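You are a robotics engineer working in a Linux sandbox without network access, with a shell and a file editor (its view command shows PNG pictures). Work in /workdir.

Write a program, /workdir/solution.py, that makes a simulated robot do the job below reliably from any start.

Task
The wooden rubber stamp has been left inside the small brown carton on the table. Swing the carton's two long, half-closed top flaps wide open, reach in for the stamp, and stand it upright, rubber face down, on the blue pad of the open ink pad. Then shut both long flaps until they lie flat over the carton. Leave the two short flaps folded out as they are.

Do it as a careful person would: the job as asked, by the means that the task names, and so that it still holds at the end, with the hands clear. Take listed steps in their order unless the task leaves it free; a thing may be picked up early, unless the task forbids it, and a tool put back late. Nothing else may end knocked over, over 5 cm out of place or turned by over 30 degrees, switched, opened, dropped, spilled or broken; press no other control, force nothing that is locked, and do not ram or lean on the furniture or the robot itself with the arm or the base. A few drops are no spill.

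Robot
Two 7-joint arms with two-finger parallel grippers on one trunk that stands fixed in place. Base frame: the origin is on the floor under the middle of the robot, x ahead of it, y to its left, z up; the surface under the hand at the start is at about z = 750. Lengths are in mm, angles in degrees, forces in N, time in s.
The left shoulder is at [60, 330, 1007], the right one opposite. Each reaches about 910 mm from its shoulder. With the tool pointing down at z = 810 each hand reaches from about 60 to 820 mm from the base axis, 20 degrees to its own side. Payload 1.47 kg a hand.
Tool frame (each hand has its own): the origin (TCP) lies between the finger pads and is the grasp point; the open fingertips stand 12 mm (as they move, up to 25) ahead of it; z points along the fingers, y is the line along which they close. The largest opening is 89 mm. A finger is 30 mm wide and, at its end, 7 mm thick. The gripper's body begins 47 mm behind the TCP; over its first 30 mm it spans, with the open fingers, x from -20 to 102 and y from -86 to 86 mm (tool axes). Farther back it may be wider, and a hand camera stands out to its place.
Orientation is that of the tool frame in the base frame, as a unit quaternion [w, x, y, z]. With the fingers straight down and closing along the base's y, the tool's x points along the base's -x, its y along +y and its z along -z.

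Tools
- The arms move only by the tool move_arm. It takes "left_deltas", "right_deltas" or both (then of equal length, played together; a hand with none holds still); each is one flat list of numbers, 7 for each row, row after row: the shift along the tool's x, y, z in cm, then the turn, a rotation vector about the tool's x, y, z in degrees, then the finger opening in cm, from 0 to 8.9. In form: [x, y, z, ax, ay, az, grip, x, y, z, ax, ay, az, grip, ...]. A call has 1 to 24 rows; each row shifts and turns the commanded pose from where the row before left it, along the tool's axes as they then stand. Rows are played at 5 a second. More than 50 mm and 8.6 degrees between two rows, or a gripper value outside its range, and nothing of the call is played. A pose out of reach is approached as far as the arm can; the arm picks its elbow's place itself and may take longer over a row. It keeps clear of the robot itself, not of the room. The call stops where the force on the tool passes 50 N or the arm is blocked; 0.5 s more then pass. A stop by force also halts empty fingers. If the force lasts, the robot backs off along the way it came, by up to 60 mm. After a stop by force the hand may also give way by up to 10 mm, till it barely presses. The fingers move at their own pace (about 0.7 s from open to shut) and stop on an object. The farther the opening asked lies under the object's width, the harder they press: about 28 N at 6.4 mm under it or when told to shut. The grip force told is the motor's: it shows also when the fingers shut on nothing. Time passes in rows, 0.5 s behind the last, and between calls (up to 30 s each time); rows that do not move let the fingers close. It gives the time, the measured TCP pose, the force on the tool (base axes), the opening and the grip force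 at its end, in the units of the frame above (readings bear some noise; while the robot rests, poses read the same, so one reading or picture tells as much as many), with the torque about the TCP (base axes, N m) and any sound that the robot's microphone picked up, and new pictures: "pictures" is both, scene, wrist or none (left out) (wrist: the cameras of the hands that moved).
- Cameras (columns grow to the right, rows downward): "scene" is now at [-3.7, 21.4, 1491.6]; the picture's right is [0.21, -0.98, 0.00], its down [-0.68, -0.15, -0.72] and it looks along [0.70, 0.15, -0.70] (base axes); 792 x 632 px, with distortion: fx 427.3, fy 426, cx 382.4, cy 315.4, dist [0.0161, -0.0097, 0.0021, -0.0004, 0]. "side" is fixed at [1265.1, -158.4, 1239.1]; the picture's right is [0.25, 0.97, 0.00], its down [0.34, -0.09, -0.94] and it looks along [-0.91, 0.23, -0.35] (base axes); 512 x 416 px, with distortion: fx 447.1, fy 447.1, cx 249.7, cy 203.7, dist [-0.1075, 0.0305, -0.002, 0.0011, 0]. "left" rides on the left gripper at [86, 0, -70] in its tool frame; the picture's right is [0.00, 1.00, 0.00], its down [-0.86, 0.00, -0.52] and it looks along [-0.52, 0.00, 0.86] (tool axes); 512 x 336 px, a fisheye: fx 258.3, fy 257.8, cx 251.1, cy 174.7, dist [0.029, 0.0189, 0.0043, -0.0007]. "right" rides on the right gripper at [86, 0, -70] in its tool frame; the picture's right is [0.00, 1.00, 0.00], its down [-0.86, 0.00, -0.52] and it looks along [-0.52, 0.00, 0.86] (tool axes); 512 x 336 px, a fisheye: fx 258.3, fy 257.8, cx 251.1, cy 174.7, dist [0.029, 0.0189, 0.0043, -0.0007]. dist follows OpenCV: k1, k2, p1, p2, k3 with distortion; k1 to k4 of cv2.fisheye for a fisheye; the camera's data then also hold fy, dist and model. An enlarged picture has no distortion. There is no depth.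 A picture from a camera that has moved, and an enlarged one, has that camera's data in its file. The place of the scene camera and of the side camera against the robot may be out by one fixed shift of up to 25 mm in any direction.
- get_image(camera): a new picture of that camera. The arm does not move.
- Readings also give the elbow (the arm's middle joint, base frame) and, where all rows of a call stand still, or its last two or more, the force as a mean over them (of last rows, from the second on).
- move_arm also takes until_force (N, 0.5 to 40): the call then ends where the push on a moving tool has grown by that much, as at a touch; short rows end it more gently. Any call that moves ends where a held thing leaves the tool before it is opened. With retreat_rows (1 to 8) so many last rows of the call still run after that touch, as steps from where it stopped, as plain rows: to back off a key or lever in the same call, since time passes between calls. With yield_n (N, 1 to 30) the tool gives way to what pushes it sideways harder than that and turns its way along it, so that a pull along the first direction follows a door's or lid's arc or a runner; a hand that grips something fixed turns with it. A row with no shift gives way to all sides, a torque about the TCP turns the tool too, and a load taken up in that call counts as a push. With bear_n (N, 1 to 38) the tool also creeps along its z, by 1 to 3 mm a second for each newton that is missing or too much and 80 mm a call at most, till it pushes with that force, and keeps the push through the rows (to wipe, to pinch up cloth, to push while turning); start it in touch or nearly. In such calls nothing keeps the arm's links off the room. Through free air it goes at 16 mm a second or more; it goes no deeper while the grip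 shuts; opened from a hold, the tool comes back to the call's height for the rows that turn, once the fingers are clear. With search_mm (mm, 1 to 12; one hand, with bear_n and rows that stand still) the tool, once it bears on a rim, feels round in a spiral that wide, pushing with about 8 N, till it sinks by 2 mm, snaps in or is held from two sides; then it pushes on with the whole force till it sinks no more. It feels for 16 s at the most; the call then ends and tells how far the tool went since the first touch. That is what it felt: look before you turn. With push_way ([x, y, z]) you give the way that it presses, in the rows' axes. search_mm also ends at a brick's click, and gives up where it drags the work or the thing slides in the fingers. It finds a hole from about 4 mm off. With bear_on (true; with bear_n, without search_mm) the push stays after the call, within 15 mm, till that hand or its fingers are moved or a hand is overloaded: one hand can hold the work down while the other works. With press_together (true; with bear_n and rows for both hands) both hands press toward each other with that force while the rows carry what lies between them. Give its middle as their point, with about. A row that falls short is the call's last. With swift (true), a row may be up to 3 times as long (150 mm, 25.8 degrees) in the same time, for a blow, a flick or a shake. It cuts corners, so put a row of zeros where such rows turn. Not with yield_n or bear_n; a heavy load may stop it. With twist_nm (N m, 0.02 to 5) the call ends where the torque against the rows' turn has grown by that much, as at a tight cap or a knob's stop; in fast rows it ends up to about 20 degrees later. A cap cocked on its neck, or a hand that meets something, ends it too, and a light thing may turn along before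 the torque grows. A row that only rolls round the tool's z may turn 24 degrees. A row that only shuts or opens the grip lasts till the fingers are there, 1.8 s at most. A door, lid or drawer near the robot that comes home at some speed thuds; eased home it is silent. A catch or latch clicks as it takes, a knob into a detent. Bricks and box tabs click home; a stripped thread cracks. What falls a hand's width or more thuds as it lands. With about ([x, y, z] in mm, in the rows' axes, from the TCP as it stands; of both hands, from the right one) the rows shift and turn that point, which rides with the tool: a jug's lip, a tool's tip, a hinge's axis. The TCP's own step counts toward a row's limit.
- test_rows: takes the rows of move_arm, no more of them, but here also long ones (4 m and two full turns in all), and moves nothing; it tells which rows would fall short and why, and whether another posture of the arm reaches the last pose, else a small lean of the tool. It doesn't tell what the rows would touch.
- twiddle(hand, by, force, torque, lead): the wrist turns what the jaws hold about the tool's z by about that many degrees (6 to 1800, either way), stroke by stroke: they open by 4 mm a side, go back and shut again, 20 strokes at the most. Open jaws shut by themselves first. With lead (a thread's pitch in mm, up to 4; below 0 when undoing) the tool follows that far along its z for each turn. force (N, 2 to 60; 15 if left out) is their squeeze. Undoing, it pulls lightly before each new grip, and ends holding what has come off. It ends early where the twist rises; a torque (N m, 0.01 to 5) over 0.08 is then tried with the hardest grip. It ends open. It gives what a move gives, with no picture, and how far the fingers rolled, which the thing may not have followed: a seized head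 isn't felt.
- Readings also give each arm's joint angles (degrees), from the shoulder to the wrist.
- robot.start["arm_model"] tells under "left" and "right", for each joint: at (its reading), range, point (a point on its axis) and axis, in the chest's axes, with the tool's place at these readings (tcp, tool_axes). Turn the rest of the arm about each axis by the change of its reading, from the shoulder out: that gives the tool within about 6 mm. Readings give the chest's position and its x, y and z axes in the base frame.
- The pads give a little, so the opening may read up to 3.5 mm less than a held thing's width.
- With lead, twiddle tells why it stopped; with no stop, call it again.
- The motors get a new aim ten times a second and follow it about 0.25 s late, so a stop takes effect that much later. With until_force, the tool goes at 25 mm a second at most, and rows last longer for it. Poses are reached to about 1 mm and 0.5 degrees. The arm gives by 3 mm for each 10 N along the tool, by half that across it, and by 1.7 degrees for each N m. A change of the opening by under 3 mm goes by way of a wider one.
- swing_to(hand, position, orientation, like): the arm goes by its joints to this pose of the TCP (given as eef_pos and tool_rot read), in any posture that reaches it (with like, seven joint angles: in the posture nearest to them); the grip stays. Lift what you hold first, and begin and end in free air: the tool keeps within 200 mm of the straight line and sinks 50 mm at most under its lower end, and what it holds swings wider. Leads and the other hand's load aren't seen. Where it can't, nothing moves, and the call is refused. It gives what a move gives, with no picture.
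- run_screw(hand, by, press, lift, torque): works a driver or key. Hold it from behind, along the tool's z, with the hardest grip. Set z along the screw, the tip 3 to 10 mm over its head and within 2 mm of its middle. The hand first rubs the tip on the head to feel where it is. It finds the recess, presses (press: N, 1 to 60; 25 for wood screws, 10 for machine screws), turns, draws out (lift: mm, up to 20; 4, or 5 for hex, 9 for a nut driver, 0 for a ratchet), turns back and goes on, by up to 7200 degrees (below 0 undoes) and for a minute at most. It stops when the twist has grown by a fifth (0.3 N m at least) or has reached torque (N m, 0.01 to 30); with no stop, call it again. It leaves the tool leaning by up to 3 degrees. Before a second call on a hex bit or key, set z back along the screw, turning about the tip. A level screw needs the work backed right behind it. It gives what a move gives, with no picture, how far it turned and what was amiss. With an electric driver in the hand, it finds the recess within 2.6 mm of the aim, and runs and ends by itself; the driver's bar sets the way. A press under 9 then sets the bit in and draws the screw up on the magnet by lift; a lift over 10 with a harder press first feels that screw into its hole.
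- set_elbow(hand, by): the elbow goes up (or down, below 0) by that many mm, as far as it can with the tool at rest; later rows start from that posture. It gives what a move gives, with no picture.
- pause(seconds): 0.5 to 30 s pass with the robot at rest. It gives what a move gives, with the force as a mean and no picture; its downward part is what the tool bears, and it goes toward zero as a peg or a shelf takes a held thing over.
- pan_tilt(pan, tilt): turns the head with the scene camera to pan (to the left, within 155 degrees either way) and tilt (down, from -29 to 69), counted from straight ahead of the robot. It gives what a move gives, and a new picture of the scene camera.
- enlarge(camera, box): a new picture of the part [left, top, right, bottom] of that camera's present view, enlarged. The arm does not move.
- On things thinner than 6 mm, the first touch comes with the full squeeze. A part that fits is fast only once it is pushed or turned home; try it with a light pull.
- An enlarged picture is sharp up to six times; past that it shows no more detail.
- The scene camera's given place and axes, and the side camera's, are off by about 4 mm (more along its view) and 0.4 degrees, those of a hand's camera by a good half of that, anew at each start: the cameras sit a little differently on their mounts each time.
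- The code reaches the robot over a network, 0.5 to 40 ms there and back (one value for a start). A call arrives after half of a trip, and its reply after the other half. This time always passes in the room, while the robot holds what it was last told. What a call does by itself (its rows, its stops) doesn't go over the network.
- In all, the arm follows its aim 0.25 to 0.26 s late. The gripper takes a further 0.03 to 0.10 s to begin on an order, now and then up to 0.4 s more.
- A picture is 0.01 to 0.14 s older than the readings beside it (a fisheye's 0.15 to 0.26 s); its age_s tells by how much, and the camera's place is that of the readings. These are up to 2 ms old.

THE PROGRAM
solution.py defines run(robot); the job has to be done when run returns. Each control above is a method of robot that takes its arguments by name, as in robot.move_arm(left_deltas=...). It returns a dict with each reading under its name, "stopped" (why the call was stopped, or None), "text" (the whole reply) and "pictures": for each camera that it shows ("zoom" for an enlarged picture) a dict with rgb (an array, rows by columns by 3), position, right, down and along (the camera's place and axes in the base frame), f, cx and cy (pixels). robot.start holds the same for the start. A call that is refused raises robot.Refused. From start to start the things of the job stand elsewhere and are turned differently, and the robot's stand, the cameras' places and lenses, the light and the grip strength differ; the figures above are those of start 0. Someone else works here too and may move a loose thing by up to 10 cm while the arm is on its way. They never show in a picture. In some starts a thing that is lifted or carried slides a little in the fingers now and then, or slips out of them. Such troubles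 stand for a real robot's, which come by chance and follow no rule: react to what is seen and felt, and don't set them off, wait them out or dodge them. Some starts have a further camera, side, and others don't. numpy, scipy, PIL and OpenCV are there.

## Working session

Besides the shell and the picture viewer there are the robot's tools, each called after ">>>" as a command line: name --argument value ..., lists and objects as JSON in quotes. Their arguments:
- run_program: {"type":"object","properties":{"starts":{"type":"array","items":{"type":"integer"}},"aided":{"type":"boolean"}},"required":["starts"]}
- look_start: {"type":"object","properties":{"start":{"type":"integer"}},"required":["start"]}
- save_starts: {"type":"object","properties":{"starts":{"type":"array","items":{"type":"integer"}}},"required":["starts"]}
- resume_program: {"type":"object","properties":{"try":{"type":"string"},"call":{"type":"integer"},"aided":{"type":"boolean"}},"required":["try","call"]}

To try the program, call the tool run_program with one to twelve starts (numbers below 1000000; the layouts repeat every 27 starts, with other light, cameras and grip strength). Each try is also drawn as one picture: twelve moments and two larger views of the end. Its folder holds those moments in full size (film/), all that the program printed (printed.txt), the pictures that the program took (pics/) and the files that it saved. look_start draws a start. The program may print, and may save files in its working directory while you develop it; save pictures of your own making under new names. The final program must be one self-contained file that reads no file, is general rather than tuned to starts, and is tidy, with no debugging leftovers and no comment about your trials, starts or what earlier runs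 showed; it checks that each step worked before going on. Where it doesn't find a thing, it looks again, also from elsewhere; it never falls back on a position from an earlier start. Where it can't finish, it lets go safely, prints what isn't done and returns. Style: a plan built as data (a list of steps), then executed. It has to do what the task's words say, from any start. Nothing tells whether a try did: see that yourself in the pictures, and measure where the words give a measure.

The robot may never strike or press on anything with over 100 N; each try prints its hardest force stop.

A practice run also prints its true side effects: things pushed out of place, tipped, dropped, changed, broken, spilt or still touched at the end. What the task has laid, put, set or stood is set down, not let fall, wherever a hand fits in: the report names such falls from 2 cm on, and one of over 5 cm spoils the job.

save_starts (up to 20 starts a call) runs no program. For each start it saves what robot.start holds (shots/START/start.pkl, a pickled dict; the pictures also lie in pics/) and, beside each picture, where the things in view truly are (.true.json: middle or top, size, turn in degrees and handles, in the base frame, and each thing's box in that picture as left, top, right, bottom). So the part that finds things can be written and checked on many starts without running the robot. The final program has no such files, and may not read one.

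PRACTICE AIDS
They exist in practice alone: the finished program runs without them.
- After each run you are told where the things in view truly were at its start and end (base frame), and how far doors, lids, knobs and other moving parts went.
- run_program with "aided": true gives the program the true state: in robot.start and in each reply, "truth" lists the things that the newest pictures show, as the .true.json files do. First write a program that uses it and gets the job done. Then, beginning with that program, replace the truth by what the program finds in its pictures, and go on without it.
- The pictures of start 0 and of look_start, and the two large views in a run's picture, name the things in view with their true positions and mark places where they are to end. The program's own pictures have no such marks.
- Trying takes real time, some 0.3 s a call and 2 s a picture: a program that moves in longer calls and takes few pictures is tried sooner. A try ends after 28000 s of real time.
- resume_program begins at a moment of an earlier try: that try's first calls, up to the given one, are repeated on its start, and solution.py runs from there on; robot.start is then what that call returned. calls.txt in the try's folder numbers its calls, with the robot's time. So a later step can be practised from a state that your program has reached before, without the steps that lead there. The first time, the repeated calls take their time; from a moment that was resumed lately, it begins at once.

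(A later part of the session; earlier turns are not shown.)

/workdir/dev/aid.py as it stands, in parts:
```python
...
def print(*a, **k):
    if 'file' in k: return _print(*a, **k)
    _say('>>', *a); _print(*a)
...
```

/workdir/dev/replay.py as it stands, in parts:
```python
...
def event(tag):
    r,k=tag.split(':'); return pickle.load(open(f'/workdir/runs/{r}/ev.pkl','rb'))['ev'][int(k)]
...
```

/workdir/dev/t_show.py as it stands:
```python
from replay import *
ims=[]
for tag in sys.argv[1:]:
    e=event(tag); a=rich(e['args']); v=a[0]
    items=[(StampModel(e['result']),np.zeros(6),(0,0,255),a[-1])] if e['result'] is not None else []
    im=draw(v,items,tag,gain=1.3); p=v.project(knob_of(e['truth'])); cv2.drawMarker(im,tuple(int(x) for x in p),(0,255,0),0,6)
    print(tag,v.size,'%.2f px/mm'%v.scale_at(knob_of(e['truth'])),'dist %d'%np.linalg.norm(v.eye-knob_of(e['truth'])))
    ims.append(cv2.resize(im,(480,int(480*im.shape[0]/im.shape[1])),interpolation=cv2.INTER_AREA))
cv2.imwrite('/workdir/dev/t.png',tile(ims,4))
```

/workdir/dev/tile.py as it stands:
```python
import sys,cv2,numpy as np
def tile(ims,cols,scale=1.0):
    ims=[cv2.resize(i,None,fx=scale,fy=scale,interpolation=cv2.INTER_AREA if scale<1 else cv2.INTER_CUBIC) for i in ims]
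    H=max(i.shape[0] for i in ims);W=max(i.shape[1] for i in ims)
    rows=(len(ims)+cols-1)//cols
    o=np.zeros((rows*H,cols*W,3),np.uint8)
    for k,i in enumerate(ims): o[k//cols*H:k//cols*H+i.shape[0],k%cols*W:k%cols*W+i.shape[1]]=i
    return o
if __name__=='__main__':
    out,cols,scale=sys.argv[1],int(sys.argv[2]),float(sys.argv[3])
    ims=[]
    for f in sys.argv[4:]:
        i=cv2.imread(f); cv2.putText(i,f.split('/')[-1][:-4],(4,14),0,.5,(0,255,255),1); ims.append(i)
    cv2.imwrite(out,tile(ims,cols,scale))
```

>>> run_program --starts '[0,9,2,4,5]' --aided true

```text
start 0: the program ran to its end; ended at 408 s after 221 calls; force stops 0; side effects: none; picture: runs/020_start0/film.png
truly, at the start (base frame, mm): small carton front flap middle [650.0, -149.0, 911.0], turned to 42.0 degrees (shut 0.0, open 170.0); small carton back flap middle [650.0, -31.0, 911.0], turned to 42.0 degrees (shut 0.0, open 170.0); rubber stamp middle [650.0, -90.0, 790.0], turned -90.0 degrees; ink pad top [663.0, 356.0, 764.0], turned 11.0 degrees; small carton left flap middle [485.0, -90.0, 880.0], turned to 170.0 degrees (shut 0.0, open 170.0); wire nippers middle [420.0, 235.0, 754.0], turned -94.0 degrees; blue nipper grip middle [454.0, 230.0, 754.0], turned to 22.0 degrees (shut 22.0, open 0.0); top blue notebook cover middle [456.0, 463.0, 912.0], turned to -0.0 degrees (shut 0.0, open 178.0); notebook middle [453.0, 457.0, 903.0], turned -87.0 degrees; notebook middle [456.0, 461.0, 909.0], turned -86.0 degrees; notebook middle [448.0, 455.0, 896.0], turned -86.0 degrees; notebook middle [451.0, 450.0, 890.0], turned -86.0 degrees; notebook middle [451.0, 448.0, 883.0], turned -85.0 degrees; notebook middle [452.0, 445.0, 877.0], turned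 -85.0 degrees; notebook middle [453.0, 444.0, 870.0], turned -86.0 degrees; notebook middle [451.0, 440.0, 864.0], turned -86.0 degrees
truly, at the end (base frame, mm): small carton front flap middle [650.0, -137.0, 882.0], turned to -0.0 degrees (shut 0.0, open 170.0); small carton back flap middle [651.0, -45.0, 882.0], turned to -0.0 degrees (shut 0.0, open 170.0); rubber stamp middle [665.0, 350.0, 800.0], turned -179.0 degrees; ink pad top [663.0, 356.0, 764.0], turned 11.0 degrees; top blue notebook cover middle [456.0, 463.0, 912.0], turned to -0.0 degrees (shut 0.0, open 178.0); notebook middle [456.0, 461.0, 909.0], turned -86.0 degrees; notebook middle [453.0, 457.0, 903.0], turned -87.0 degrees; notebook middle [448.0, 455.0, 896.0], turned -86.0 degrees; notebook middle [451.0, 450.0, 890.0], turned -86.0 degrees; notebook middle [451.0, 448.0, 883.0], turned -85.0 degrees; notebook middle [452.0, 445.0, 877.0], turned -85.0 degrees; notebook middle [453.0, 444.0, 870.0], turned -86.0 degrees; notebook middle [724.0, 573.0, 948.0], turned -93.0 degrees; top purple notebook cover middle [724.0, 575.0, 951.0], turned to -0.0 degrees (shut 0.0, open 178.0); notebook middle [451.0, 440.0, 864.0], turned -86.0 degrees; notebook middle [453.0, 439.0, 857.0], turned -85.0 degrees
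truly, parts that move: small carton front flap turns from 0 (shut) to 170 (open) degrees: 42 at the start, -0 to 167.3 on the way, -0 at the end; small carton back flap turns from 0 (shut) to 170 (open) degrees: 42 at the start, -0 to 166.1 on the way, -0 at the end; small carton left flap turns from 0 (shut) to 170 (open) degrees: 170 at the start, 170 to 170 on the way, 170 at the end; blue nipper grip turns from 22 (shut) to 0 (open) degrees: 22 at the start, 22 to 22 on the way, 22 at the end; top blue notebook cover turns from 0 (shut) to 178 (open) degrees: -0 at the start, -0 to -0 on the way, -0 at the end; small carton right flap turns from 0 (shut) to 170 (open) degrees: 170 at the start, 170 to 170 on the way, 170 at the end; red nipper grip turns from 22 (shut) to 0 (open) degrees: 22 at the start, 22 to 22 on the way, 22 at the end; top pink notebook cover turns from 0 (shut) to 178 (open) degrees: -0 at the start, -0 to -0 on the way, -0 at the end
stand the stamp on the ink pad: injected drop
Done.

start 9: the program ran to its end; ended at 884 s after 406 calls; force stops 0; side effects: none; picture: runs/020_start9/film.png
truly, at the start (base frame, mm): small carton front flap middle [600.0, -99.0, 911.0], turned to 42.0 degrees (shut 0.0, open 170.0); small carton back flap middle [600.0, 19.0, 911.0], turned to 42.0 degrees (shut 0.0, open 170.0); rubber stamp middle [600.0, -40.0, 790.0], turned -90.0 degrees; ink pad top [742.0, 135.0, 764.0], turned 62.0 degrees; small carton left flap middle [435.0, -40.0, 880.0], turned to 170.0 degrees (shut 0.0, open 170.0); small carton middle [600.0, -40.0, 815.0], turned 0.0 degrees; wire nippers middle [370.0, 285.0, 754.0], turned -94.0 degrees; blue nipper grip middle [404.0, 280.0, 754.0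], turned to 22.0 degrees (shut 22.0, open 0.0); top blue notebook cover middle [406.0, 513.0, 912.0], turned to -0.0 degrees (shut 0.0, open 178.0); notebook middle [406.0, 511.0, 909.0], turned -86.0 degrees; notebook middle [403.0, 507.0, 903.0], turned -87.0 degrees; notebook middle [398.0, 505.0, 896.0], turned -86.0 degrees; notebook middle [401.0, 500.0, 890.0], turned -86.0 degrees; notebook middle [401.0, 498.0, 883.0], turned -85.0 degrees; notebook middle [402.0, 495.0, 877.0], turned -85.0 degrees; notebook middle [403.0, 494.0, 870.0], turned -86.0 degrees
truly, at the end (base frame, mm): small carton front flap middle [600.0, -84.0, 882.0], turned to -0.0 degrees (shut 0.0, open 170.0); small carton back flap middle [600.0, 8.0, 882.0], turned to -0.0 degrees (shut 0.0, open 170.0); rubber stamp middle [717.0, 149.0, 800.0], turned -120.0 degrees; ink pad top [720.0, 149.0, 764.0], turned 61.0 degrees; small carton right flap middle [765.0, -39.0, 880.0], turned to 170.0 degrees (shut 0.0, open 170.0); small carton left flap middle [435.0, -37.0, 880.0], turned to 170.0 degrees (shut 0.0, open 170.0); ink pad middle [689.0, 166.0, 758.0], turned 61.0 degrees; small carton middle [600.0, -38.0, 815.0], turned 0.0 degrees; wire nippers middle [657.0, -305.0, 754.0], turned 180.0 degrees; red nipper grip middle [654.0, -339.0, 754.0], turned to 22.0 degrees (shut 22.0, open 0.0); duster middle [768.0, 403.0, 754.0]; blue nipper grip middle [404.0, 280.0, 754.0], turned to 22.0 degrees (shut 22.0, open 0.0); top pink notebook cover middle [675.0, -439.0, 783.0], turned to -0.0 degrees (shut 0.0, open 178.0); notebook middle [665.0, -441.0, 780.0], turned -90.0 degrees; notebook middle [666.0, -443.0, 773.0], turned -89.0 degrees; notebook middle [666.0, -442.0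, 766.0], turned -90.0 degrees
truly, parts that move: small carton front flap turns from 0 (shut) to 170 (open) degrees: 42 at the start, -0 to 166.3 on the way, -0 at the end; small carton back flap turns from 0 (shut) to 170 (open) degrees: 42 at the start, -0 to 166 on the way, -0 at the end; small carton left flap turns from 0 (shut) to 170 (open) degrees: 170 at the start, 170 to 170 on the way, 170 at the end; blue nipper grip turns from 22 (shut) to 0 (open) degrees: 22 at the start, 22 to 22 on the way, 22 at the end; top blue notebook cover turns from 0 (shut) to 178 (open) degrees: -0 at the start, -0 to -0 on the way, -0 at the end; small carton right flap turns from 0 (shut) to 170 (open) degrees: 170 at the start, 170 to 170 on the way, 170 at the end; red nipper grip turns from 22 (shut) to 0 (open) degrees: 22 at the start, 22 to 22 on the way, 22 at the end; top pink notebook cover turns from 0 (shut) to 178 (open) degrees: -0 at the start, -0 to -0 on the way, -0 at the end
stand the stamp on the ink pad: injected drop
stand the stamp on the ink pad: stopped in row 1 (left hand): the held thing left the tool; the commanded pose is now the measured one
stand the stamp on the ink pad: stopped in row 2 (left hand): the arm was blocked (forearm on something outside); the commanded pose is now the measured one
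stand the stamp on the ink pad: the ink pad has moved
stand the stamp on the ink pad: stopped in row 5 (left hand): the force on the tool changed by as much as was asked; the commanded pose now lies on the row's line, as far along as the tool got
Done.

start 2: the program ran to its end; ended at 566 s after 366 calls; force stops 0; side effects: stamp tipped; picture: runs/020_start2/film.png
truly, at the start (base frame, mm): small carton front flap middle [600.0, -149.0, 911.0], turned to 42.0 degrees (shut 0.0, open 170.0); small carton back flap middle [600.0, -31.0, 911.0], turned to 42.0 degrees (shut 0.0, open 170.0); rubber stamp middle [600.0, -90.0, 790.0], turned -90.0 degrees; ink pad top [511.0, 247.0, 764.0], turned -117.0 degrees; small carton left flap middle [435.0, -90.0, 880.0], turned to 170.0 degrees (shut 0.0, open 170.0); wire nippers middle [370.0, 235.0, 754.0], turned -94.0 degrees; top blue notebook cover middle [406.0, 463.0, 912.0], turned to -0.0 degrees (shut 0.0, open 178.0); notebook middle [406.0, 461.0, 909.0], turned -86.0 degrees; notebook middle [403.0, 457.0, 903.0], turned -87.0 degrees; blue nipper grip middle [404.0, 230.0, 754.0], turned to 22.0 degrees (shut 22.0, open 0.0); notebook middle [398.0, 455.0, 896.0], turned -86.0 degrees; notebook middle [401.0, 450.0, 890.0], turned -86.0 degrees; notebook middle [401.0, 448.0, 883.0], turned -85.0 degrees; notebook middle [402.0, 445.0, 877.0], turned -85.0 degrees
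truly, at the end (base frame, mm): small carton front flap middle [599.0, -168.0, 922.0], turned to 69.0 degrees (shut 0.0, open 170.0); small carton back flap middle [598.0, -16.0, 922.0], turned to 68.7 degrees (shut 0.0, open 170.0); rubber stamp middle [605.0, 327.0, 765.0], turned -60.0 degrees; ink pad top [511.0, 247.0, 764.0], turned -117.0 degrees; notebook middle [674.0, 573.0, 948.0], turned -93.0 degrees; top purple notebook cover middle [674.0, 575.0, 951.0], turned to -0.0 degrees (shut 0.0, open 178.0); notebook middle [675.0, 574.0, 935.0], turned -91.0 degrees; notebook middle [677.0, 573.0, 922.0], turned -93.0 degrees; notebook middle [674.0, 583.0, 942.0], turned 87.0 degrees; notebook middle [673.0, 570.0, 909.0], turned -91.0 degrees; notebook middle [372.0, 466.0, 903.0], turned -94.0 degrees; notebook middle [675.0, 583.0, 928.0], turned 88.0 degrees; notebook middle [372.0, 457.0, 890.0], turned -92.0 degrees; notebook middle [377.0, 449.0, 877.0], turned -90.0 degrees; notebook middle [374.0, 454.0, 883.0], turned -91.0 degrees; notebook middle [383.0, 442.0, 864.0], turned -89.0 degrees
truly, parts that move: small carton front flap turns from 0 (shut) to 170 (open) degrees: 42 at the start, 41.9 to 165.1 on the way, 69 at the end; small carton back flap turns from 0 (shut) to 170 (open) degrees: 42 at the start, 42 to 165.5 on the way, 68.7 at the end; small carton left flap turns from 0 (shut) to 170 (open) degrees: 170 at the start, 170 to 170 on the way, 170 at the end; top blue notebook cover turns from 0 (shut) to 178 (open) degrees: -0 at the start, -0 to -0 on the way, -0 at the end; blue nipper grip turns from 22 (shut) to 0 (open) degrees: 22 at the start, 22 to 22 on the way, 22 at the end; small carton right flap turns from 0 (shut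) to 170 (open) degrees: 170 at the start, 170 to 170 on the way, 170 at the end; red nipper grip turns from 22 (shut) to 0 (open) degrees: 22 at the start, 22 to 22 on the way, 22 at the end; top pink notebook cover turns from 0 (shut) to 178 (open) degrees: -0 at the start, -0 to -0 on the way, -0 at the end
stand the stamp on the ink pad: injected drop
stand the stamp on the ink pad: it found no way there; nothing moved
stand the stamp on the ink pad: it found no way there; nothing moved
stand the stamp on the ink pad: it found no way there; nothing moved
stand the stamp on the ink pad: it found no way there; nothing moved
stand the stamp on the ink pad: it found no way there; nothing moved
stand the stamp on the ink pad: it found no way there; nothing moved
stand the stamp on the ink pad: it found no way there; nothing moved
stand the stamp on the ink pad: it found no way there; nothing moved
stand the stamp on the ink pad: it found no way there; nothing moved
stand the stamp on the ink pad: it found no way there; nothing moved
Not done: stand the stamp on the ink pad; shut both long flaps; leave the stamp standing on the ink pad.

start 4: the program ran to its end; ended at 1619 s after 884 calls; force stops 0; side effects: stamp tipped; memo carton was pushed out of place; picture: runs/020_start4/film.png
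truly, at the start (base frame, mm): small carton front flap middle [650.0, -149.0, 911.0], turned to 42.0 degrees (shut 0.0, open 170.0); small carton back flap middle [650.0, -31.0, 911.0], turned to 42.0 degrees (shut 0.0, open 170.0); rubber stamp middle [650.0, -90.0, 790.0], turned -90.0 degrees; ink pad top [623.0, 218.0, 764.0], turned -82.0 degrees; small carton left flap middle [485.0, -90.0, 880.0], turned to 170.0 degrees (shut 0.0, open 170.0); wire nippers middle [420.0, 235.0, 754.0], turned -94.0 degrees; blue nipper grip middle [454.0, 230.0, 754.0], turned to 22.0 degrees (shut 22.0, open 0.0); wire offcut middle [388.0, 295.0, 754.0], turned -80.0 degrees; notebook middle [453.0, 457.0, 903.0], turned -87.0 degrees; notebook middle [451.0, 450.0, 890.0], turned -86.0 degrees; notebook middle [448.0, 455.0, 896.0], turned -86.0 degrees; notebook middle [456.0, 461.0, 909.0], turned -86.0 degrees; top blue notebook cover middle [456.0, 463.0, 912.0], turned to -0.0 degrees (shut 0.0, open 178.0); notebook middle [451.0, 448.0, 883.0], turned -85.0 degrees; notebook middle [452.0, 445.0, 877.0], turned -85.0 degrees; notebook middle [453.0, 444.0, 870.0], turned -86.0 degrees
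truly, at the end (base frame, mm): small carton front flap middle [628.0, -347.0, 889.0], turned to 165.6 degrees (shut 0.0, open 170.0); small carton back flap middle [759.0, -116.0, 888.0], turned to 166.8 degrees (shut 0.0, open 170.0); rubber stamp middle [712.0, -288.0, 776.0], turned 45.0 degrees; ink pad top [623.0, 218.0, 764.0], turned -82.0 degrees; small carton left flap middle [550.0, -150.0, 880.0], turned to 170.0 degrees (shut 0.0, open 170.0); small carton middle [693.0, -231.0, 815.0], turned -30.0 degrees; small carton right flap middle [837.0, -313.0, 880.0], turned to 170.0 degrees (shut 0.0, open 170.0); wire nippers middle [704.0, -368.0, 754.0], turned 159.0 degrees; top pink notebook cover middle [725.0, -489.0, 783.0], turned to -0.0 degrees (shut 0.0, open 178.0); red nipper grip middle [690.0, -399.0, 754.0], turned to 22.0 degrees (shut 22.0, open 0.0); notebook middle [715.0, -491.0, 780.0], turned -90.0 degrees; notebook middle [716.0, -493.0, 773.0], turned -89.0 degrees; notebook middle [716.0, -492.0, 766.0], turned -90.0 degrees; notebook middle [716.0, -491.0, 760.0], turned -90.0 degrees; punched paper block middle [726.0, -640.0, 806.0], turned -91.0 degrees; punched paper block middle [724.0, -640.0, 799.0], turned -89.0 degrees
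truly, parts that move: small carton front flap turns from 0 (shut) to 170 (open) degrees: 42 at the start, 26.3 to 165.6 on the way, 165.6 at the end; small carton back flap turns from 0 (shut) to 170 (open) degrees: 42 at the start, 42 to 170 on the way, 166.8 at the end; small carton left flap turns from 0 (shut) to 170 (open) degrees: 170 at the start, 170 to 170 on the way, 170 at the end; blue nipper grip turns from 22 (shut) to 0 (open) degrees: 22 at the start, 22 to 22 on the way, 22 at the end; top blue notebook cover turns from 0 (shut) to 178 (open) degrees: -0 at the start, -0 to -0 on the way, -0 at the end; small carton right flap turns from 0 (shut) to 170 (open) degrees: 170 at the start, 170 to 170 on the way, 170 at the end; red nipper grip turns from 22 (shut) to 0 (open) degrees: 22 at the start, 22 to 22 on the way, 22 at the end; top pink notebook cover turns from 0 (shut) to 178 (open) degrees: -0 at the start, -0 to -0 on the way, -0 at the end
stand the stamp on the ink pad: injected drop
stand the stamp on the ink pad: the carton has moved
stand the stamp on the ink pad: the carton has moved
stand the stamp on the ink pad: there is no free way for the hand
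stand the stamp on the ink pad: there was nothing to bear on
stand the stamp on the ink pad: the hand fell short of its aim
stand the stamp on the ink pad: the hand fell short of its aim
stand the stamp on the ink pad: the hand fell short of its aim
stand the stamp on the ink pad: the hand fell short of its aim
stand the stamp on the ink pad: the hand fell short of its aim
stand the stamp on the ink pad: the hand fell short of its aim
Not done: stand the stamp on the ink pad; shut both long flaps; leave the stamp standing on the ink pad.

start 5: the program ran to its end; ended at 408 s after 226 calls; force stops 0; side effects: none; picture: runs/020_start5/film.png
truly, at the start (base frame, mm): small carton front flap middle [650.0, -99.0, 911.0], turned to 42.0 degrees (shut 0.0, open 170.0); small carton back flap middle [650.0, 19.0, 911.0], turned to 42.0 degrees (shut 0.0, open 170.0); rubber stamp middle [650.0, -40.0, 790.0], turned -90.0 degrees; ink pad top [612.0, 367.0, 764.0], turned -38.0 degrees; small carton left flap middle [485.0, -40.0, 880.0], turned to 170.0 degrees (shut 0.0, open 170.0); wire nippers middle [420.0, 285.0, 754.0], turned -94.0 degrees; blue nipper grip middle [454.0, 280.0, 754.0], turned to 22.0 degrees (shut 22.0, open 0.0); notebook middle [451.0, 500.0, 890.0], turned -86.0 degrees; notebook middle [453.0, 507.0, 903.0], turned -87.0 degrees; notebook middle [448.0, 505.0, 896.0], turned -86.0 degrees; notebook middle [456.0, 511.0, 909.0], turned -86.0 degrees; top blue notebook cover middle [456.0, 513.0, 912.0], turned to -0.0 degrees (shut 0.0, open 178.0); notebook middle [451.0, 498.0, 883.0], turned -85.0 degrees; notebook middle [452.0, 495.0, 877.0], turned -85.0 degrees; notebook middle [453.0, 494.0, 870.0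], turned -86.0 degrees; notebook middle [451.0, 490.0, 864.0], turned -86.0 degrees
truly, at the end (base frame, mm): small carton front flap middle [650.0, -86.0, 882.0], turned to -0.0 degrees (shut 0.0, open 170.0); small carton back flap middle [650.0, 6.0, 882.0], turned to -0.0 degrees (shut 0.0, open 170.0); rubber stamp middle [612.0, 367.0, 800.0], turned -38.0 degrees; ink pad top [612.0, 367.0, 764.0], turned -38.0 degrees; top blue notebook cover middle [456.0, 513.0, 912.0], turned to -0.0 degrees (shut 0.0, open 178.0); notebook middle [456.0, 511.0, 909.0], turned -86.0 degrees; notebook middle [453.0, 507.0, 903.0], turned -87.0 degrees; notebook middle [448.0, 505.0, 896.0], turned -86.0 degrees; notebook middle [451.0, 500.0, 890.0], turned -86.0 degrees; notebook middle [451.0, 498.0, 883.0], turned -85.0 degrees; notebook middle [452.0, 495.0, 877.0], turned -85.0 degrees; notebook middle [453.0, 494.0, 870.0], turned -86.0 degrees; notebook middle [451.0, 490.0, 864.0], turned -86.0 degrees; notebook middle [453.0, 489.0, 857.0], turned -85.0 degrees; notebook middle [450.0, 484.0, 851.0], turned -85.0 degrees; notebook middle [451.0, 484.0, 844.0], turned -86.0 degrees
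truly, parts that move: small carton front flap turns from 0 (shut) to 170 (open) degrees: 42 at the start, -0 to 166.2 on the way, -0 at the end; small carton back flap turns from 0 (shut) to 170 (open) degrees: 42 at the start, -0 to 166.7 on the way, -0 at the end; small carton left flap turns from 0 (shut) to 170 (open) degrees: 170 at the start, 170 to 170 on the way, 170 at the end; blue nipper grip turns from 22 (shut) to 0 (open) degrees: 22 at the start, 22 to 22 on the way, 22 at the end; top blue notebook cover turns from 0 (shut) to 178 (open) degrees: -0 at the start, -0 to -0 on the way, -0 at the end; small carton right flap turns from 0 (shut) to 170 (open) degrees: 170 at the start, 170 to 170 on the way, 170 at the end; red nipper grip turns from 22 (shut) to 0 (open) degrees: 22 at the start, 22 to 22 on the way, 22 at the end; top pink notebook cover turns from 0 (shut) to 178 (open) degrees: -0 at the start, -0 to -0 on the way, -0 at the end
stand the stamp on the ink pad: injected drop
shut both long flaps: the carton has moved
Done.
```

```bash
cd /workdir; cat > dev/lg.sh <<'E'
# lg.sh run from to
awk -v a=$2 -v b=$3 '{ if ($1 ~ /^[0-9]+$/) n=$1+0; if (n>=a && n<=b) print }' /workdir/runs/$1/log.txt | sed -E 's/ +/ /g; s/move_ //; s/stopped in row [0-9]+ \((left|right) hand\): /STOP /; s/the force on the tool changed.*/force/; s/array//g' | cut -c1-${4:-150}
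E
sh dev/lg.sh 020_start2 72 165
```

```text
 72 117s l [599 -89 816] h0 t29 w30.5 F1.0 J [ 39 39 2 94 -43 30 76] e1201 knob[-2.6 -0. 5.8] ax[ 50. 0. -87.] tilt 0
 73 120s l [598 -92 964] h0 t30 w30.5 F0.7 J [ 38 28 7 89 -34 46 63] e1243 knob[-2.7 0.4 5.6] ax[ 50. 4. -86.] tilt 1
 74 122s l [532 163 993] h-20 t29 w30.5 F1.2 J [ 21 -12 -2 138 1 25 -2] e1305 knob[-3.1 0.1 5.9] ax[ 50. 0. -87.] tilt 0
 75 124s l [533 163 993] h-20 t0 w30.5 F1.2 J [ 21 5 -2 106 0 69 -1] e1292 knob[-2.9 0.1 5.9] ax[ 48. -1. -87.] tilt 30
 76 125s l [533 163 993] h-20 t0 w60.1 F0.6 J [ 21 5 -2 106 0 69 -1] e1292 
 77 126s l [533 163 993] h-20 t0 w0.0 F0.5 J [ 21 5 -2 106 0 69 -1] e1292 
INJECT drop at [533 163 993] h-20 t0
>> stand the stamp on the ink pad: injected drop
 79 129s l [496 181 956] h-30 t31 w0.0 F0.4 J [ 25 -17 -6 149 14 18 -24] e1301 
 80 130s l [496 181 956] h-30 t31 w88.7 F0.8 J [ 25 -17 -6 149 14 18 -24] e1301 
 find_stamp 12 err [ 37.1 281.5 33.8] [ 88.5 -66.8 -40.7] q0.20 3.3s
 83 135s l [ 494 180 1076] h-30 t31 w88.7 F1.3 J [ 20 -26 -3 136 8 40 -18] e1293 
 find_stamp 13 err [ 24. 152.2 33.8] [111.2 105.1 -5.5] q0.19 3.5s
 86 142s l [566 -72 965] h-29 t30 w88.7 F0.6 J [ 28 16 11 109 -17 25 22] e1274 
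 find_stamp 14 err [ -35.3 -211.3 147.6] [24.6 -6.5 69.9] q0.16 4.9s
 89 148s l [ 521 -51 1012] h-30 t43 w88.7 F1.4 J [ 31 2 7 126 -31 11 37] e1297 
 find_stamp 15 err [139.5 -70.5 143.6] [ 4.4 30.4 -74.9] q0.18 5.7s
 92 156s l [ 565 60 1105] h-29 t31 w88.7 F0.7 J [ 26 -4 1 112 2 42 -3] e1306 
 find_stamp 16 err [-68.4 -69.9 23.8] [ 21. 13.4 -87.8] q0.18 5.0s
 95 164s l [ 499 95 1070] h-29 t56 w88.7 F0.1 J [ 33 -23 -3 151 9 -4 -10] e1296 
 find_stamp 17 err [210.2 16.9 -1. ] [ -0.7 101.7 0.9] q0.21 5.2s
 98 171s r [ 562 -224 1104] h0 t31 w88.4 F0.1 J [ 5 -16 9 122 -7 43 17] e1303 
 find_stamp 18 err [ -9.6 -170.4 135.9] [-11.3 -33.8 78.1] q0.23 4.9s
 101 178s r [ 560 -222 1222] h0 t31 w88.4 F1.1 J [ 5 -14 9 101 -6 62 15] e1304 
 find_stamp 19 err [ -8.3 -155.9 142.1] [ 79.1 -40.6 -66.2] q0.23 5.4s
 104 185s r [ 523 -325 1098] h2 t32 w88.4 F1.0 J [ 6 -26 -8 132 10 43 -5] e1292 
 106 188s l [ 700 -56 1083] h-29 t43 w88.7 F1.0 J [28 26 4 83 -5 28 4] e1247 
 find_stamp 20 err [ 121.9 -220.7 150.3] [39.6 5.7 64.1] q0.20 5.1s
 109 195s l [ 641 -23 1115] h-29 t56 w88.7 F0.5 J [ 30 9 1 110 -9 4 9] e1289 
 find_stamp 21 err [276. -49.8 154.7] [101.5 -92.6 2.6] q0.21 4.8s
 112 202s l [ 401 -70 1094] h-30 t31 w88.7 F0.4 J [ 41 -12 11 120 -13 44 30] e1304 
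 find_stamp 22 err [ 38.9 -72.8 143. ] [130.7 -96.2 15.4] q0.24 4.6s
 115 209s l [ 399 -75 1214] h-29 t30 w88.7 F1.0 J [ 41 -10 12 98 -11 63 26] e1301 
 find_stamp 23 err [ -19.4 -208. 19.8] [ 92.3 -72.4 -35.2] q0.20 5.1s
 118 218s l [ 506 296 1096] h0 t31 w88.7 F0.8 J [ 26 -30 -17 135 -18 45 18] e1286 
 120 219s r [ 503 -300 1094] h0 t31 w88.4 F0.5 J [ 1 -30 3 136 -1 43 5] e1285 
 124 222s r [ 229 -341 1075] h0 t31 w88.4 F0.6 J [ 2 -97 -3 160 -3 85 0] e1024 
 125 223s set_e r [ 229 -341 1075] h0 t31 w88.4 F0.5 J [ 2 -97 -3 160 -3 85 0] e1024 
 find_stamp 24 err [-189.4 -370.1 -16. ] [-89.6 9.7 9.7] q0.19 1.8s
 128 228s r [ 264 -377 954] h90 t30 w88.4 F1.6 J [ 39 -89 -58 153 -31 93 -70] e1038 
 129 230s set_e r [ 264 -376 955] h89 t30 w88.4 F0.9 J [ 20 -64 -50 155 -13 82 -93] e1165 
 find_stamp 25 err [-344.2 -326.9 -1. ] [-1. 12.9 0.1] q0.18 1.9s
 132 235s r [ 521 -248 1099] h2 t32 w88.4 F0.4 J [ 10 -25 -1 133 6 40 8] e1293 
 134 239s l [511 152 920] h-89 t56 w88.7 F0.7 J [103 -61 -93 132 -8 37 -80] e1142 
 135 241s set_e l [511 152 920] h-89 t56 w88.7 F0.9 J [ 115 -22 -110 128 48 51 -120] e1271 
 find_stamp 26 err [-1.1 -1.1 -1. ] [-1. -2.1 -0. ] q0.44 2.4s
 fit_pad 27 err None 0.3s
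 138 246s l [492 275 951] h-60 t31 w88.7 F0.5 J [ 105 32 -118 137 65 69 -107] e1268 
 fit_pad 28 err [ 0.8 -2.6 0. ] [0. 0. 0.3] 0.3s
 140 255s l [492 275 951] h-60 t31 w0.0 F0.9 J [ 105 32 -118 137 65 69 -107] e1268 
 142 257s l [569 155 918] h-74 t54 w0.0 F0.9 J [ 62 23 -65 124 87 72 -127] e1265 
 143 259s r [ 521 -249 1099] h2 t32 w0.0 F0.6 J [ 10 -26 -1 133 6 40 8] e1293 
 145 262s r [ 572 -338 918] h75 t54 w0.0 F1.2 J [ 29 29 -59 114 75 90 -136] e1248 
 fit_carton 29 err (([ 0.8, -0.7, -0. , -1.5, -1.1]), ([599.9, -92. , 0.6, 165.5, 165.1])) 1.4s
 148 267s l [584 100 879] h-75 t55 w0.0 F0.7 J [ 59 31 -57 120 96 70 -128] e1239 
 149 274s l [586 -6 972] h-74 t54 w0.0 F0.4 J [ 73 24 -59 112 91 59 -110] e1265 
 150 275s l [ 572 51 1011] h-74 t54 w0.0 F0.7 J [ 79 13 -67 117 80 58 -108] e1286 
 152 279s l [ 522 62 1099] h-2 t32 w0.0 F0.4 J [ 41 -12 -8 120 -16 41 45] e1305 
 153 280s l [ 522 62 1098] h-2 t32 w88.6 F0.8 J [ 41 -12 -8 120 -16 41 45] e1305 
 155 284s r [ 525 -246 1098] h2 t32 w0.0 F0.5 J [ 12 -24 -2 132 5 40 9] e1291 
 156 285s r [ 525 -246 1098] h2 t32 w88.9 F0.6 J [ 12 -24 -2 132 5 40 9] e1291 
 fit_carton 30 err (([ 0.6, -0.3, -0. , 1.3, 0. ]), ([598.9, -92. , 0.6, 68.7, 69. ])) 1.8s
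 160 289s l [492 51 952] h-29 t31 w88.6 F0.9 J [ 46 -6 -14 140 -10 15 11] e1303 
 find_stamp 31 err [ 1.3 0.3 -1. ] [-1. -1.6 -0. ] q0.47 2.5s
 fit_pad 32 err None 0.3s
 163 295s l [491 273 951] h-60 t30 w88.6 F0.3 J [ 57 -27 -57 143 6 37 -65] e1280 
 fit_pad 33 err [ 0.6 -1.9 0. ] [ 0. 0. -0.2] 0.3s
 drag 1 [512 46 805] h-11 t30 [50.5 48.5 0. ]
 165 306s l [491 273 951] h-60 t30 w0.0 F0.8 J [ 57 -27 -57 143 6 37 -65] e1280 
```

```bash
cd /workdir; sh dev/lg.sh 020_start4 72 200 130 | grep -v "^ [0-9]* [0-9]*s [lr] .* F[01]\.[0-9] J [^S]*$"
```

```text
INJECT drop at [635 84 994] h4 t54
>> stand the stamp on the ink pad: injected drop
 find_stamp 11 err [ 83.9 -51.7 -108.8] [ 11.4 -119.7 11. ] q0.27 3.0s
 find_stamp 12 err [ -24.5 67.4 -108.8] [ 61.5 -103.4 50.2] q0.22 3.3s
 test: left hand would fall short: row 2, 3 (row 2: the arm is stretched; short by 9.0 mm and 1.0 degrees; another posture of the 
 84 139s swing l [ 481 236 1108] h-29 t31 w88.6 F1.1 J [ 31 -33 -18 134 -2 47 -16] e1278 
 find_stamp 13 err [-128.4 -258.2 21.8] [-98.5 68.1 37.3] q0.22 5.4s
 find_stamp 14 err [-104. -158. -104.8] [ 8.8 103.2 -6.8] q0.20 6.2s
 find_stamp 15 err [-7.2 37.3 54.2] [ -1.9 118.3 3.1] q0.21 5.3s
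 find_stamp 16 err [ -95.9 -152.7 3.1] [ 2.8 -105.6 0.2] q0.23 5.7s
 find_stamp 17 err [ 33.6 -325.9 39.7] [ 87.6 66.1 -39.5] q0.19 4.5s
 find_stamp 18 err [-104.4 -190.9 13.4] [ 2.3 103.7 -16.3] q0.22 5.3s
 find_stamp 19 err [ 63.6 -109.7 14.9] [-63.1 -92. -39. ] q0.22 5.0s
 find_stamp 20 err [ 282.3 -94. -108.8] [ 97. 71.2 -56.8] q0.17 4.9s
 find_stamp 21 err [ -60. -264.3 23.4] [ 96.8 61.1 -43. ] q0.24 4.9s
 find_stamp 22 err [-303.2 -231.5 -108.8] [ -49.5 -111.4 -37.1] q0.17 5.3s
 125 227s set_e r [ 234 -328 1074] h0 t31 w88.8 F0.9 J [ 3 -95 0 160 -2 84 3] e1033 
 find_stamp 23 err [-412.8 -325.6 -108.8] [ 21.2 101.9 -13.9] q0.14 1.8s
 129 234s set_e r [ 269 -290 955] h-89 t31 w88.8 F0.5 J [-10 -54 41 156 2 79 104] e1209 
 find_stamp 24 err [-429. -363.7 -108.8] [ 29. 100.6 -18.3] q0.17 1.8s
 135 244s set_e l [ 276 384 1077] h0 t30 w88.6 F0.4 J [-11 -82 -7 159 0 73 -13] e1099 
 find_stamp 25 err [-245.2 378.8 -108.8] [ 28.9 100.6 -18.3] q0.18 1.9s
 139 250s set_e l [296 417 956] h-59 t31 w88.6 F0.9 J [ -26 -44 -18 158 19 71 -106] e1252 
 find_stamp 26 err [-272.2 302. -108.8] [ 13.3 -119.4 12.5] q0.17 1.9s
 find_stamp 27 err [-278.6 351.8 -108.8] [ 19.9 102.1 -13.2] q0.17 1.6s
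 find_stamp 28 err [-409.5 133.2 -108.8] [ -55.3 -109. -41.6] q0.18 1.7s
 148 265s l [638 495 960] h-29 t31 w89.8 F7.6 J [ -5 14 -19 109 43 45 -81] e1278 
 find_stamp 29 err [ 128.9 422.7 -108.8] [ 74.2 85.1 -43.9] q0.18 1.8s
 find_stamp 30 err [ -12.5 402.7 -144.6] [-2.2 -8.3 12. ] q0.19 1.6s
 find_stamp 31 err [ 122.4 266.4 -108.8] [ -5.9 -120.4 -2.6] q0.18 1.8s
 find_stamp 32 err [ 99.4 386.8 -144.6] [-4.5 -7.5 43.3] q0.14 2.0s
 find_stamp 33 err [-309.3 -46.8 -129.6] [-89.3 0. -13.5] q0.21 1.8s
 find_stamp 34 err [-428.3 3.3 -108.8] [-50.5 96.7 27.3] q0.18 1.6s
 find_stamp 35 err [ 299.8 111.6 -108.8] [ 13.4 -119.4 12.6] q0.22 1.7s
 find_stamp 36 err [ 162.2 216.9 -108.8] [-79.5 85. 44.1] q0.19 1.7s
 find_stamp 37 err [ 201.7 216.2 -144.6] [-7.1 -6. 81.7] q0.21 1.8s
 find_stamp 38 err [ 158.8 215.5 -108.8] [-80.6 84.4 44.7] q0.27 1.9s
 find_stamp 39 err [-273.8 123.8 -144.6] [-7. -6.1 79.5] q0.19 1.8s
 find_stamp 40 err [-225.8 -43.6 -108.8] [ 39.8 -113.2 33.3] q0.19 1.8s
 185 324s swing l [ 553 67 1097] h-2 t32 w88.9 F0.9 J [ 1 -8 28 116 -5 39 36] e1305 
 188 328s set_e r [ 280 -291 1075] h0 t30 w88.8 F0.6 J [ 10 -83 4 160 -2 72 12] e1097 
 find_stamp 41 err [-286.6 -379.5 -144.6] [-0.8 -8.5 -7.2] q0.21 1.9s
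 find_stamp 42 err [-287.6 -380.5 -144.6] [-0.9 -8.5 -5.7] q0.19 1.8s
 find_stamp 43 err [ 7.9 -41.1 33.2] [ 4.8 -105.6 1.3] q0.20 2.4s
```

```bash
cd /workdir; sh dev/lg.sh 020_start2 166 260 140 | grep -E "drag|MOVED|test|REFUSED|>>|swing|set_e|STOP|find" | head -30; sh dev/lg.sh 020_start2 228 250 200 | head -24; grep -n "MOVED\|>>" runs/020_start4/log.txt | cut -c1-140 | head -14; cd dev; python3 t_show.py 020_start2:12 020_start2:13 020_start2:17 020_start4:11 020_start4:12 020_start4:15 020_start4:16 020_start4:43 >/dev/null; python3 -c "
from replay import *
print(event('020_start4:15')['raw']['rubber stamp'], event('020_start4:15')['raw']['small carton back flap'])"
```

```text
 169 318s l [513 46 804] h-11 t30 w0.0 F1.8 J [ 60 23 -33 125 74 34 -17] e1257 STOP force
 MOVED rubber stamp [538.0, 35.0, 765.0] [549.0, 45.0, 765.0] 77.0 89 since 169
 MOVED rubber stamp [549.0, 45.0, 765.0] [557.0, 52.0, 765.0] 77.0 89 since 170
 MOVED rubber stamp [557.0, 52.0, 765.0] [569.0, 63.0, 765.0] 77.0 89 since 171
 MOVED rubber stamp [569.0, 63.0, 765.0] [578.0, 73.0, 765.0] 77.0 89 since 172
 MOVED rubber stamp [578.0, 73.0, 765.0] [590.0, 83.0, 765.0] 77.0 89 since 173
 find_stamp 35 err [ 1.4 -3.1 1.8] [1.9 3.1 0. ] q0.45 2.3s
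 202 395s l [651 208 782] h122 t13 w30.0 F1.2 J [ 169 -54 -141 77 -41 74 159] e1147 STOP force
 find_stamp 41 err [ 2.4 -0.2 1.8] [ 1.9 -0.8 0. ] q0.46 1.7s
 test: left hand would fall short: row 2, 3, 4, 5, 6, 7 (row 2: joint 1, 5 at its end (1 is at the shoulder); short by 74.0 mm and 50.0 degr
 REFUSED swing_to it found no way there; nothing moved
>> stand the stamp on the ink pad: it found no way there; nothing moved
 234 446s set_e l [479 234 952] h30 t31 w30.7 F1.5 J [ 91 65 -110 121 -118 -62 175] e1145 knob[-11.2 -0.3 11.4] ax[-48. -3. -88.] tilt 61
 test: left hand would fall short: row 2, 3, 4, 5, 6, 7 (row 2: joint 6 at its end (1 is at the shoulder); short by 15.0 mm and 23.0 degrees
 REFUSED swing_to it found no way there; nothing moved
>> stand the stamp on the ink pad: it found no way there; nothing moved
 240 452s set_e l [483 225 947] h30 t31 w30.7 F1.5 J [ 90 70 -110 120 -115 -65 174] e1125 knob[-11.1 0. 11.6] ax[-49. 1. -87.] tilt 61
 test: left hand would fall short: row 2, 3, 4, 5, 6, 7 (row 2: joint 6 at its end (1 is at the shoulder); short by 17.0 mm and 24.0 degrees
 REFUSED swing_to it found no way there; nothing moved
>> stand the stamp on the ink pad: it found no way there; nothing moved
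 246 458s set_e l [485 230 951] h29 t31 w30.7 F0.9 J [ 90 66 -109 119 -118 -62 175] e1144 knob[-11.6 -0.1 10.8] ax[-50. -1. -86.] tilt 61
 257 467s set_e l [479 232 948] h30 t31 w30.7 F1.2 J [ 92 66 -109 121 -118 -62 175] e1144 knob[-11.3 -0.4 10.9] ax[-49. 1. -87.] tilt 61
 test: left hand would fall short: row 2, 3, 4, 5, 6, 7 (row 2: joint 5, 6, 7 at its end (1 is at the shoulder); short by 17.0 mm and 22.0 d
 REFUSED swing_to it found no way there; nothing moved
>> stand the stamp on the ink pad: it found no way there; nothing moved
 229 442s r [ 503 -301 1095] h0 t30 w88.9 F0.7 J [ 6 -29 -2 135 -5 43 7] e1288 
 233 445s l [479 234 951] h30 t31 w30.7 F0.7 J [ 90 67 -110 121 -116 -64 174] e1137 knob[-11.2 0.1 11.2] ax[-49. 1. -87.] tilt 61
 234 446s set_e l [479 234 952] h30 t31 w30.7 F1.5 J [ 91 65 -110 121 -118 -62 175] e1145 knob[-11.2 -0.3 11.4] ax[-48. -3. -88.] tilt 61
 fit_pad 47 err [6.1 2. 0. ] [ 0. 0. -4.8] 0.4s
 test: left hand would fall short: row 2, 3, 4, 5, 6, 7 (row 2: joint 6 at its end (1 is at the shoulder); short by 15.0 mm and 23.0 degrees; another posture of the arm reaches the last pose)
 237 448s l [ 482 365 1110] h30 t31 w30.7 F0.6 J [ 72 50 -122 103 -128 -75 161] e1215 knob[-11.6 -0.6 11.3] ax[-49. -5. -87.] tilt 61
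 REFUSED swing_to it found no way there; nothing moved
>> stand the stamp on the ink pad: it found no way there; nothing moved
 239 451s l [483 225 946] h30 t31 w30.7 F0.5 J [ 90 70 -110 120 -115 -65 174] e1125 knob[-10.8 0.1 11.3] ax[-49. 1. -87.] tilt 61
 240 452s set_e l [483 225 947] h30 t31 w30.7 F1.5 J [ 90 70 -110 120 -115 -65 174] e1125 knob[-11.1 0. 11.6] ax[-49. 1. -87.] tilt 61
 fit_pad 48 err [8.6 0.4 0. ] [ 0. 0. -2.] 0.3s
 test: left hand would fall short: row 2, 3, 4, 5, 6, 7 (row 2: joint 6 at its end (1 is at the shoulder); short by 17.0 mm and 24.0 degrees; another posture of the arm reaches the last pose)
 243 455s l [ 480 363 1109] h30 t31 w30.7 F0.7 J [ 72 51 -122 104 -127 -75 161] e1215 knob[-11.6 0.1 11.5] ax[-53. 1. -85.] tilt 61
 REFUSED swing_to it found no way there; nothing moved
>> stand the stamp on the ink pad: it found no way there; nothing moved
 245 457s l [485 230 951] h29 t30 w30.7 F1.0 J [ 89 68 -110 120 -116 -64 173] e1132 knob[-11.5 -0.5 11.6] ax[-52. -3. -86.] tilt 61
 246 458s set_e l [485 230 951] h29 t31 w30.7 F0.9 J [ 90 66 -109 119 -118 -62 175] e1144 knob[-11.6 -0.1 10.8] ax[-50. -1. -86.] tilt 61
 fit_pad 49 err None 0.4s
 249 461s l [ 482 242 1068] h0 t31 w30.7 F1.2 J [ 92 46 -120 112 -123 -68 143] e1230 knob[-11.3 0.1 11.3] ax[-48. -1. -88.] tilt 61
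 fit_pad 50 err None 0.4s
55:>> stand the stamp on the ink pad: injected drop
237:  MOVED rubber stamp [651.0, 78.0, 930.0] [654.0, 68.0, 928.0] -76.0 10 since 347
239:  MOVED rubber stamp [654.0, 68.0, 928.0] [693.0, -130.0, 776.0] 69.0 111 since 348
258:  MOVED rubber stamp [691.0, -131.0, 776.0] [725.0, -167.0, 789.0] 51.0 113 since 374
259:  MOVED small carton back flap [651.0, -2.0, 880.0] [697.0, -40.0, 899.0] None None since 374
261:>> stand the stamp on the ink pad: the carton has moved
263:  MOVED rubber stamp [725.0, -167.0, 789.0] [723.0, -244.0, 782.0] 39.0 105 since 378
264:  MOVED small carton back flap [697.0, -40.0, 899.0] [725.0, -120.0, 899.0] None None since 378
266:  MOVED rubber stamp [723.0, -244.0, 782.0] [722.0, -244.0, 776.0] 49.0 111 since 379
267:  MOVED small carton back flap [725.0, -120.0, 899.0] [726.0, -109.0, 880.0] None None since 379
406:  MOVED rubber stamp [722.0, -244.0, 776.0] [713.0, -288.0, 776.0] 38.0 111 since 587
407:  MOVED small carton back flap [726.0, -109.0, 880.0] [739.0, -153.0, 880.0] None None since 587
465:>> stand the stamp on the ink pad: the carton has moved
487:>> stand the stamp on the ink pad: there is no free way for the hand
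{'name': 'rubber stamp', 'centre': [651.0, 78.0, 930.0], 'size': [62.0, 32.0, 72.0], 'yaw': -81.0, 'tilt': 10, 'foot_top_z': [889.0, 971.0], 'handles': [[651.0, 75.0, 950.0]], 'n': 93} {'name': 'small carton back flap', 'centre': [650.0, 44.0, 885.0], 'handles': [[650.0, 78.0, 889.0]], 'moves': 'turns', 'axis': [-1.0, 0.0, 0.0], 'pivot': [650.0, 1.0, 880.0], 'now': 170.0, 'shut_open': [0.0, 170.0], 'n': 93}
```

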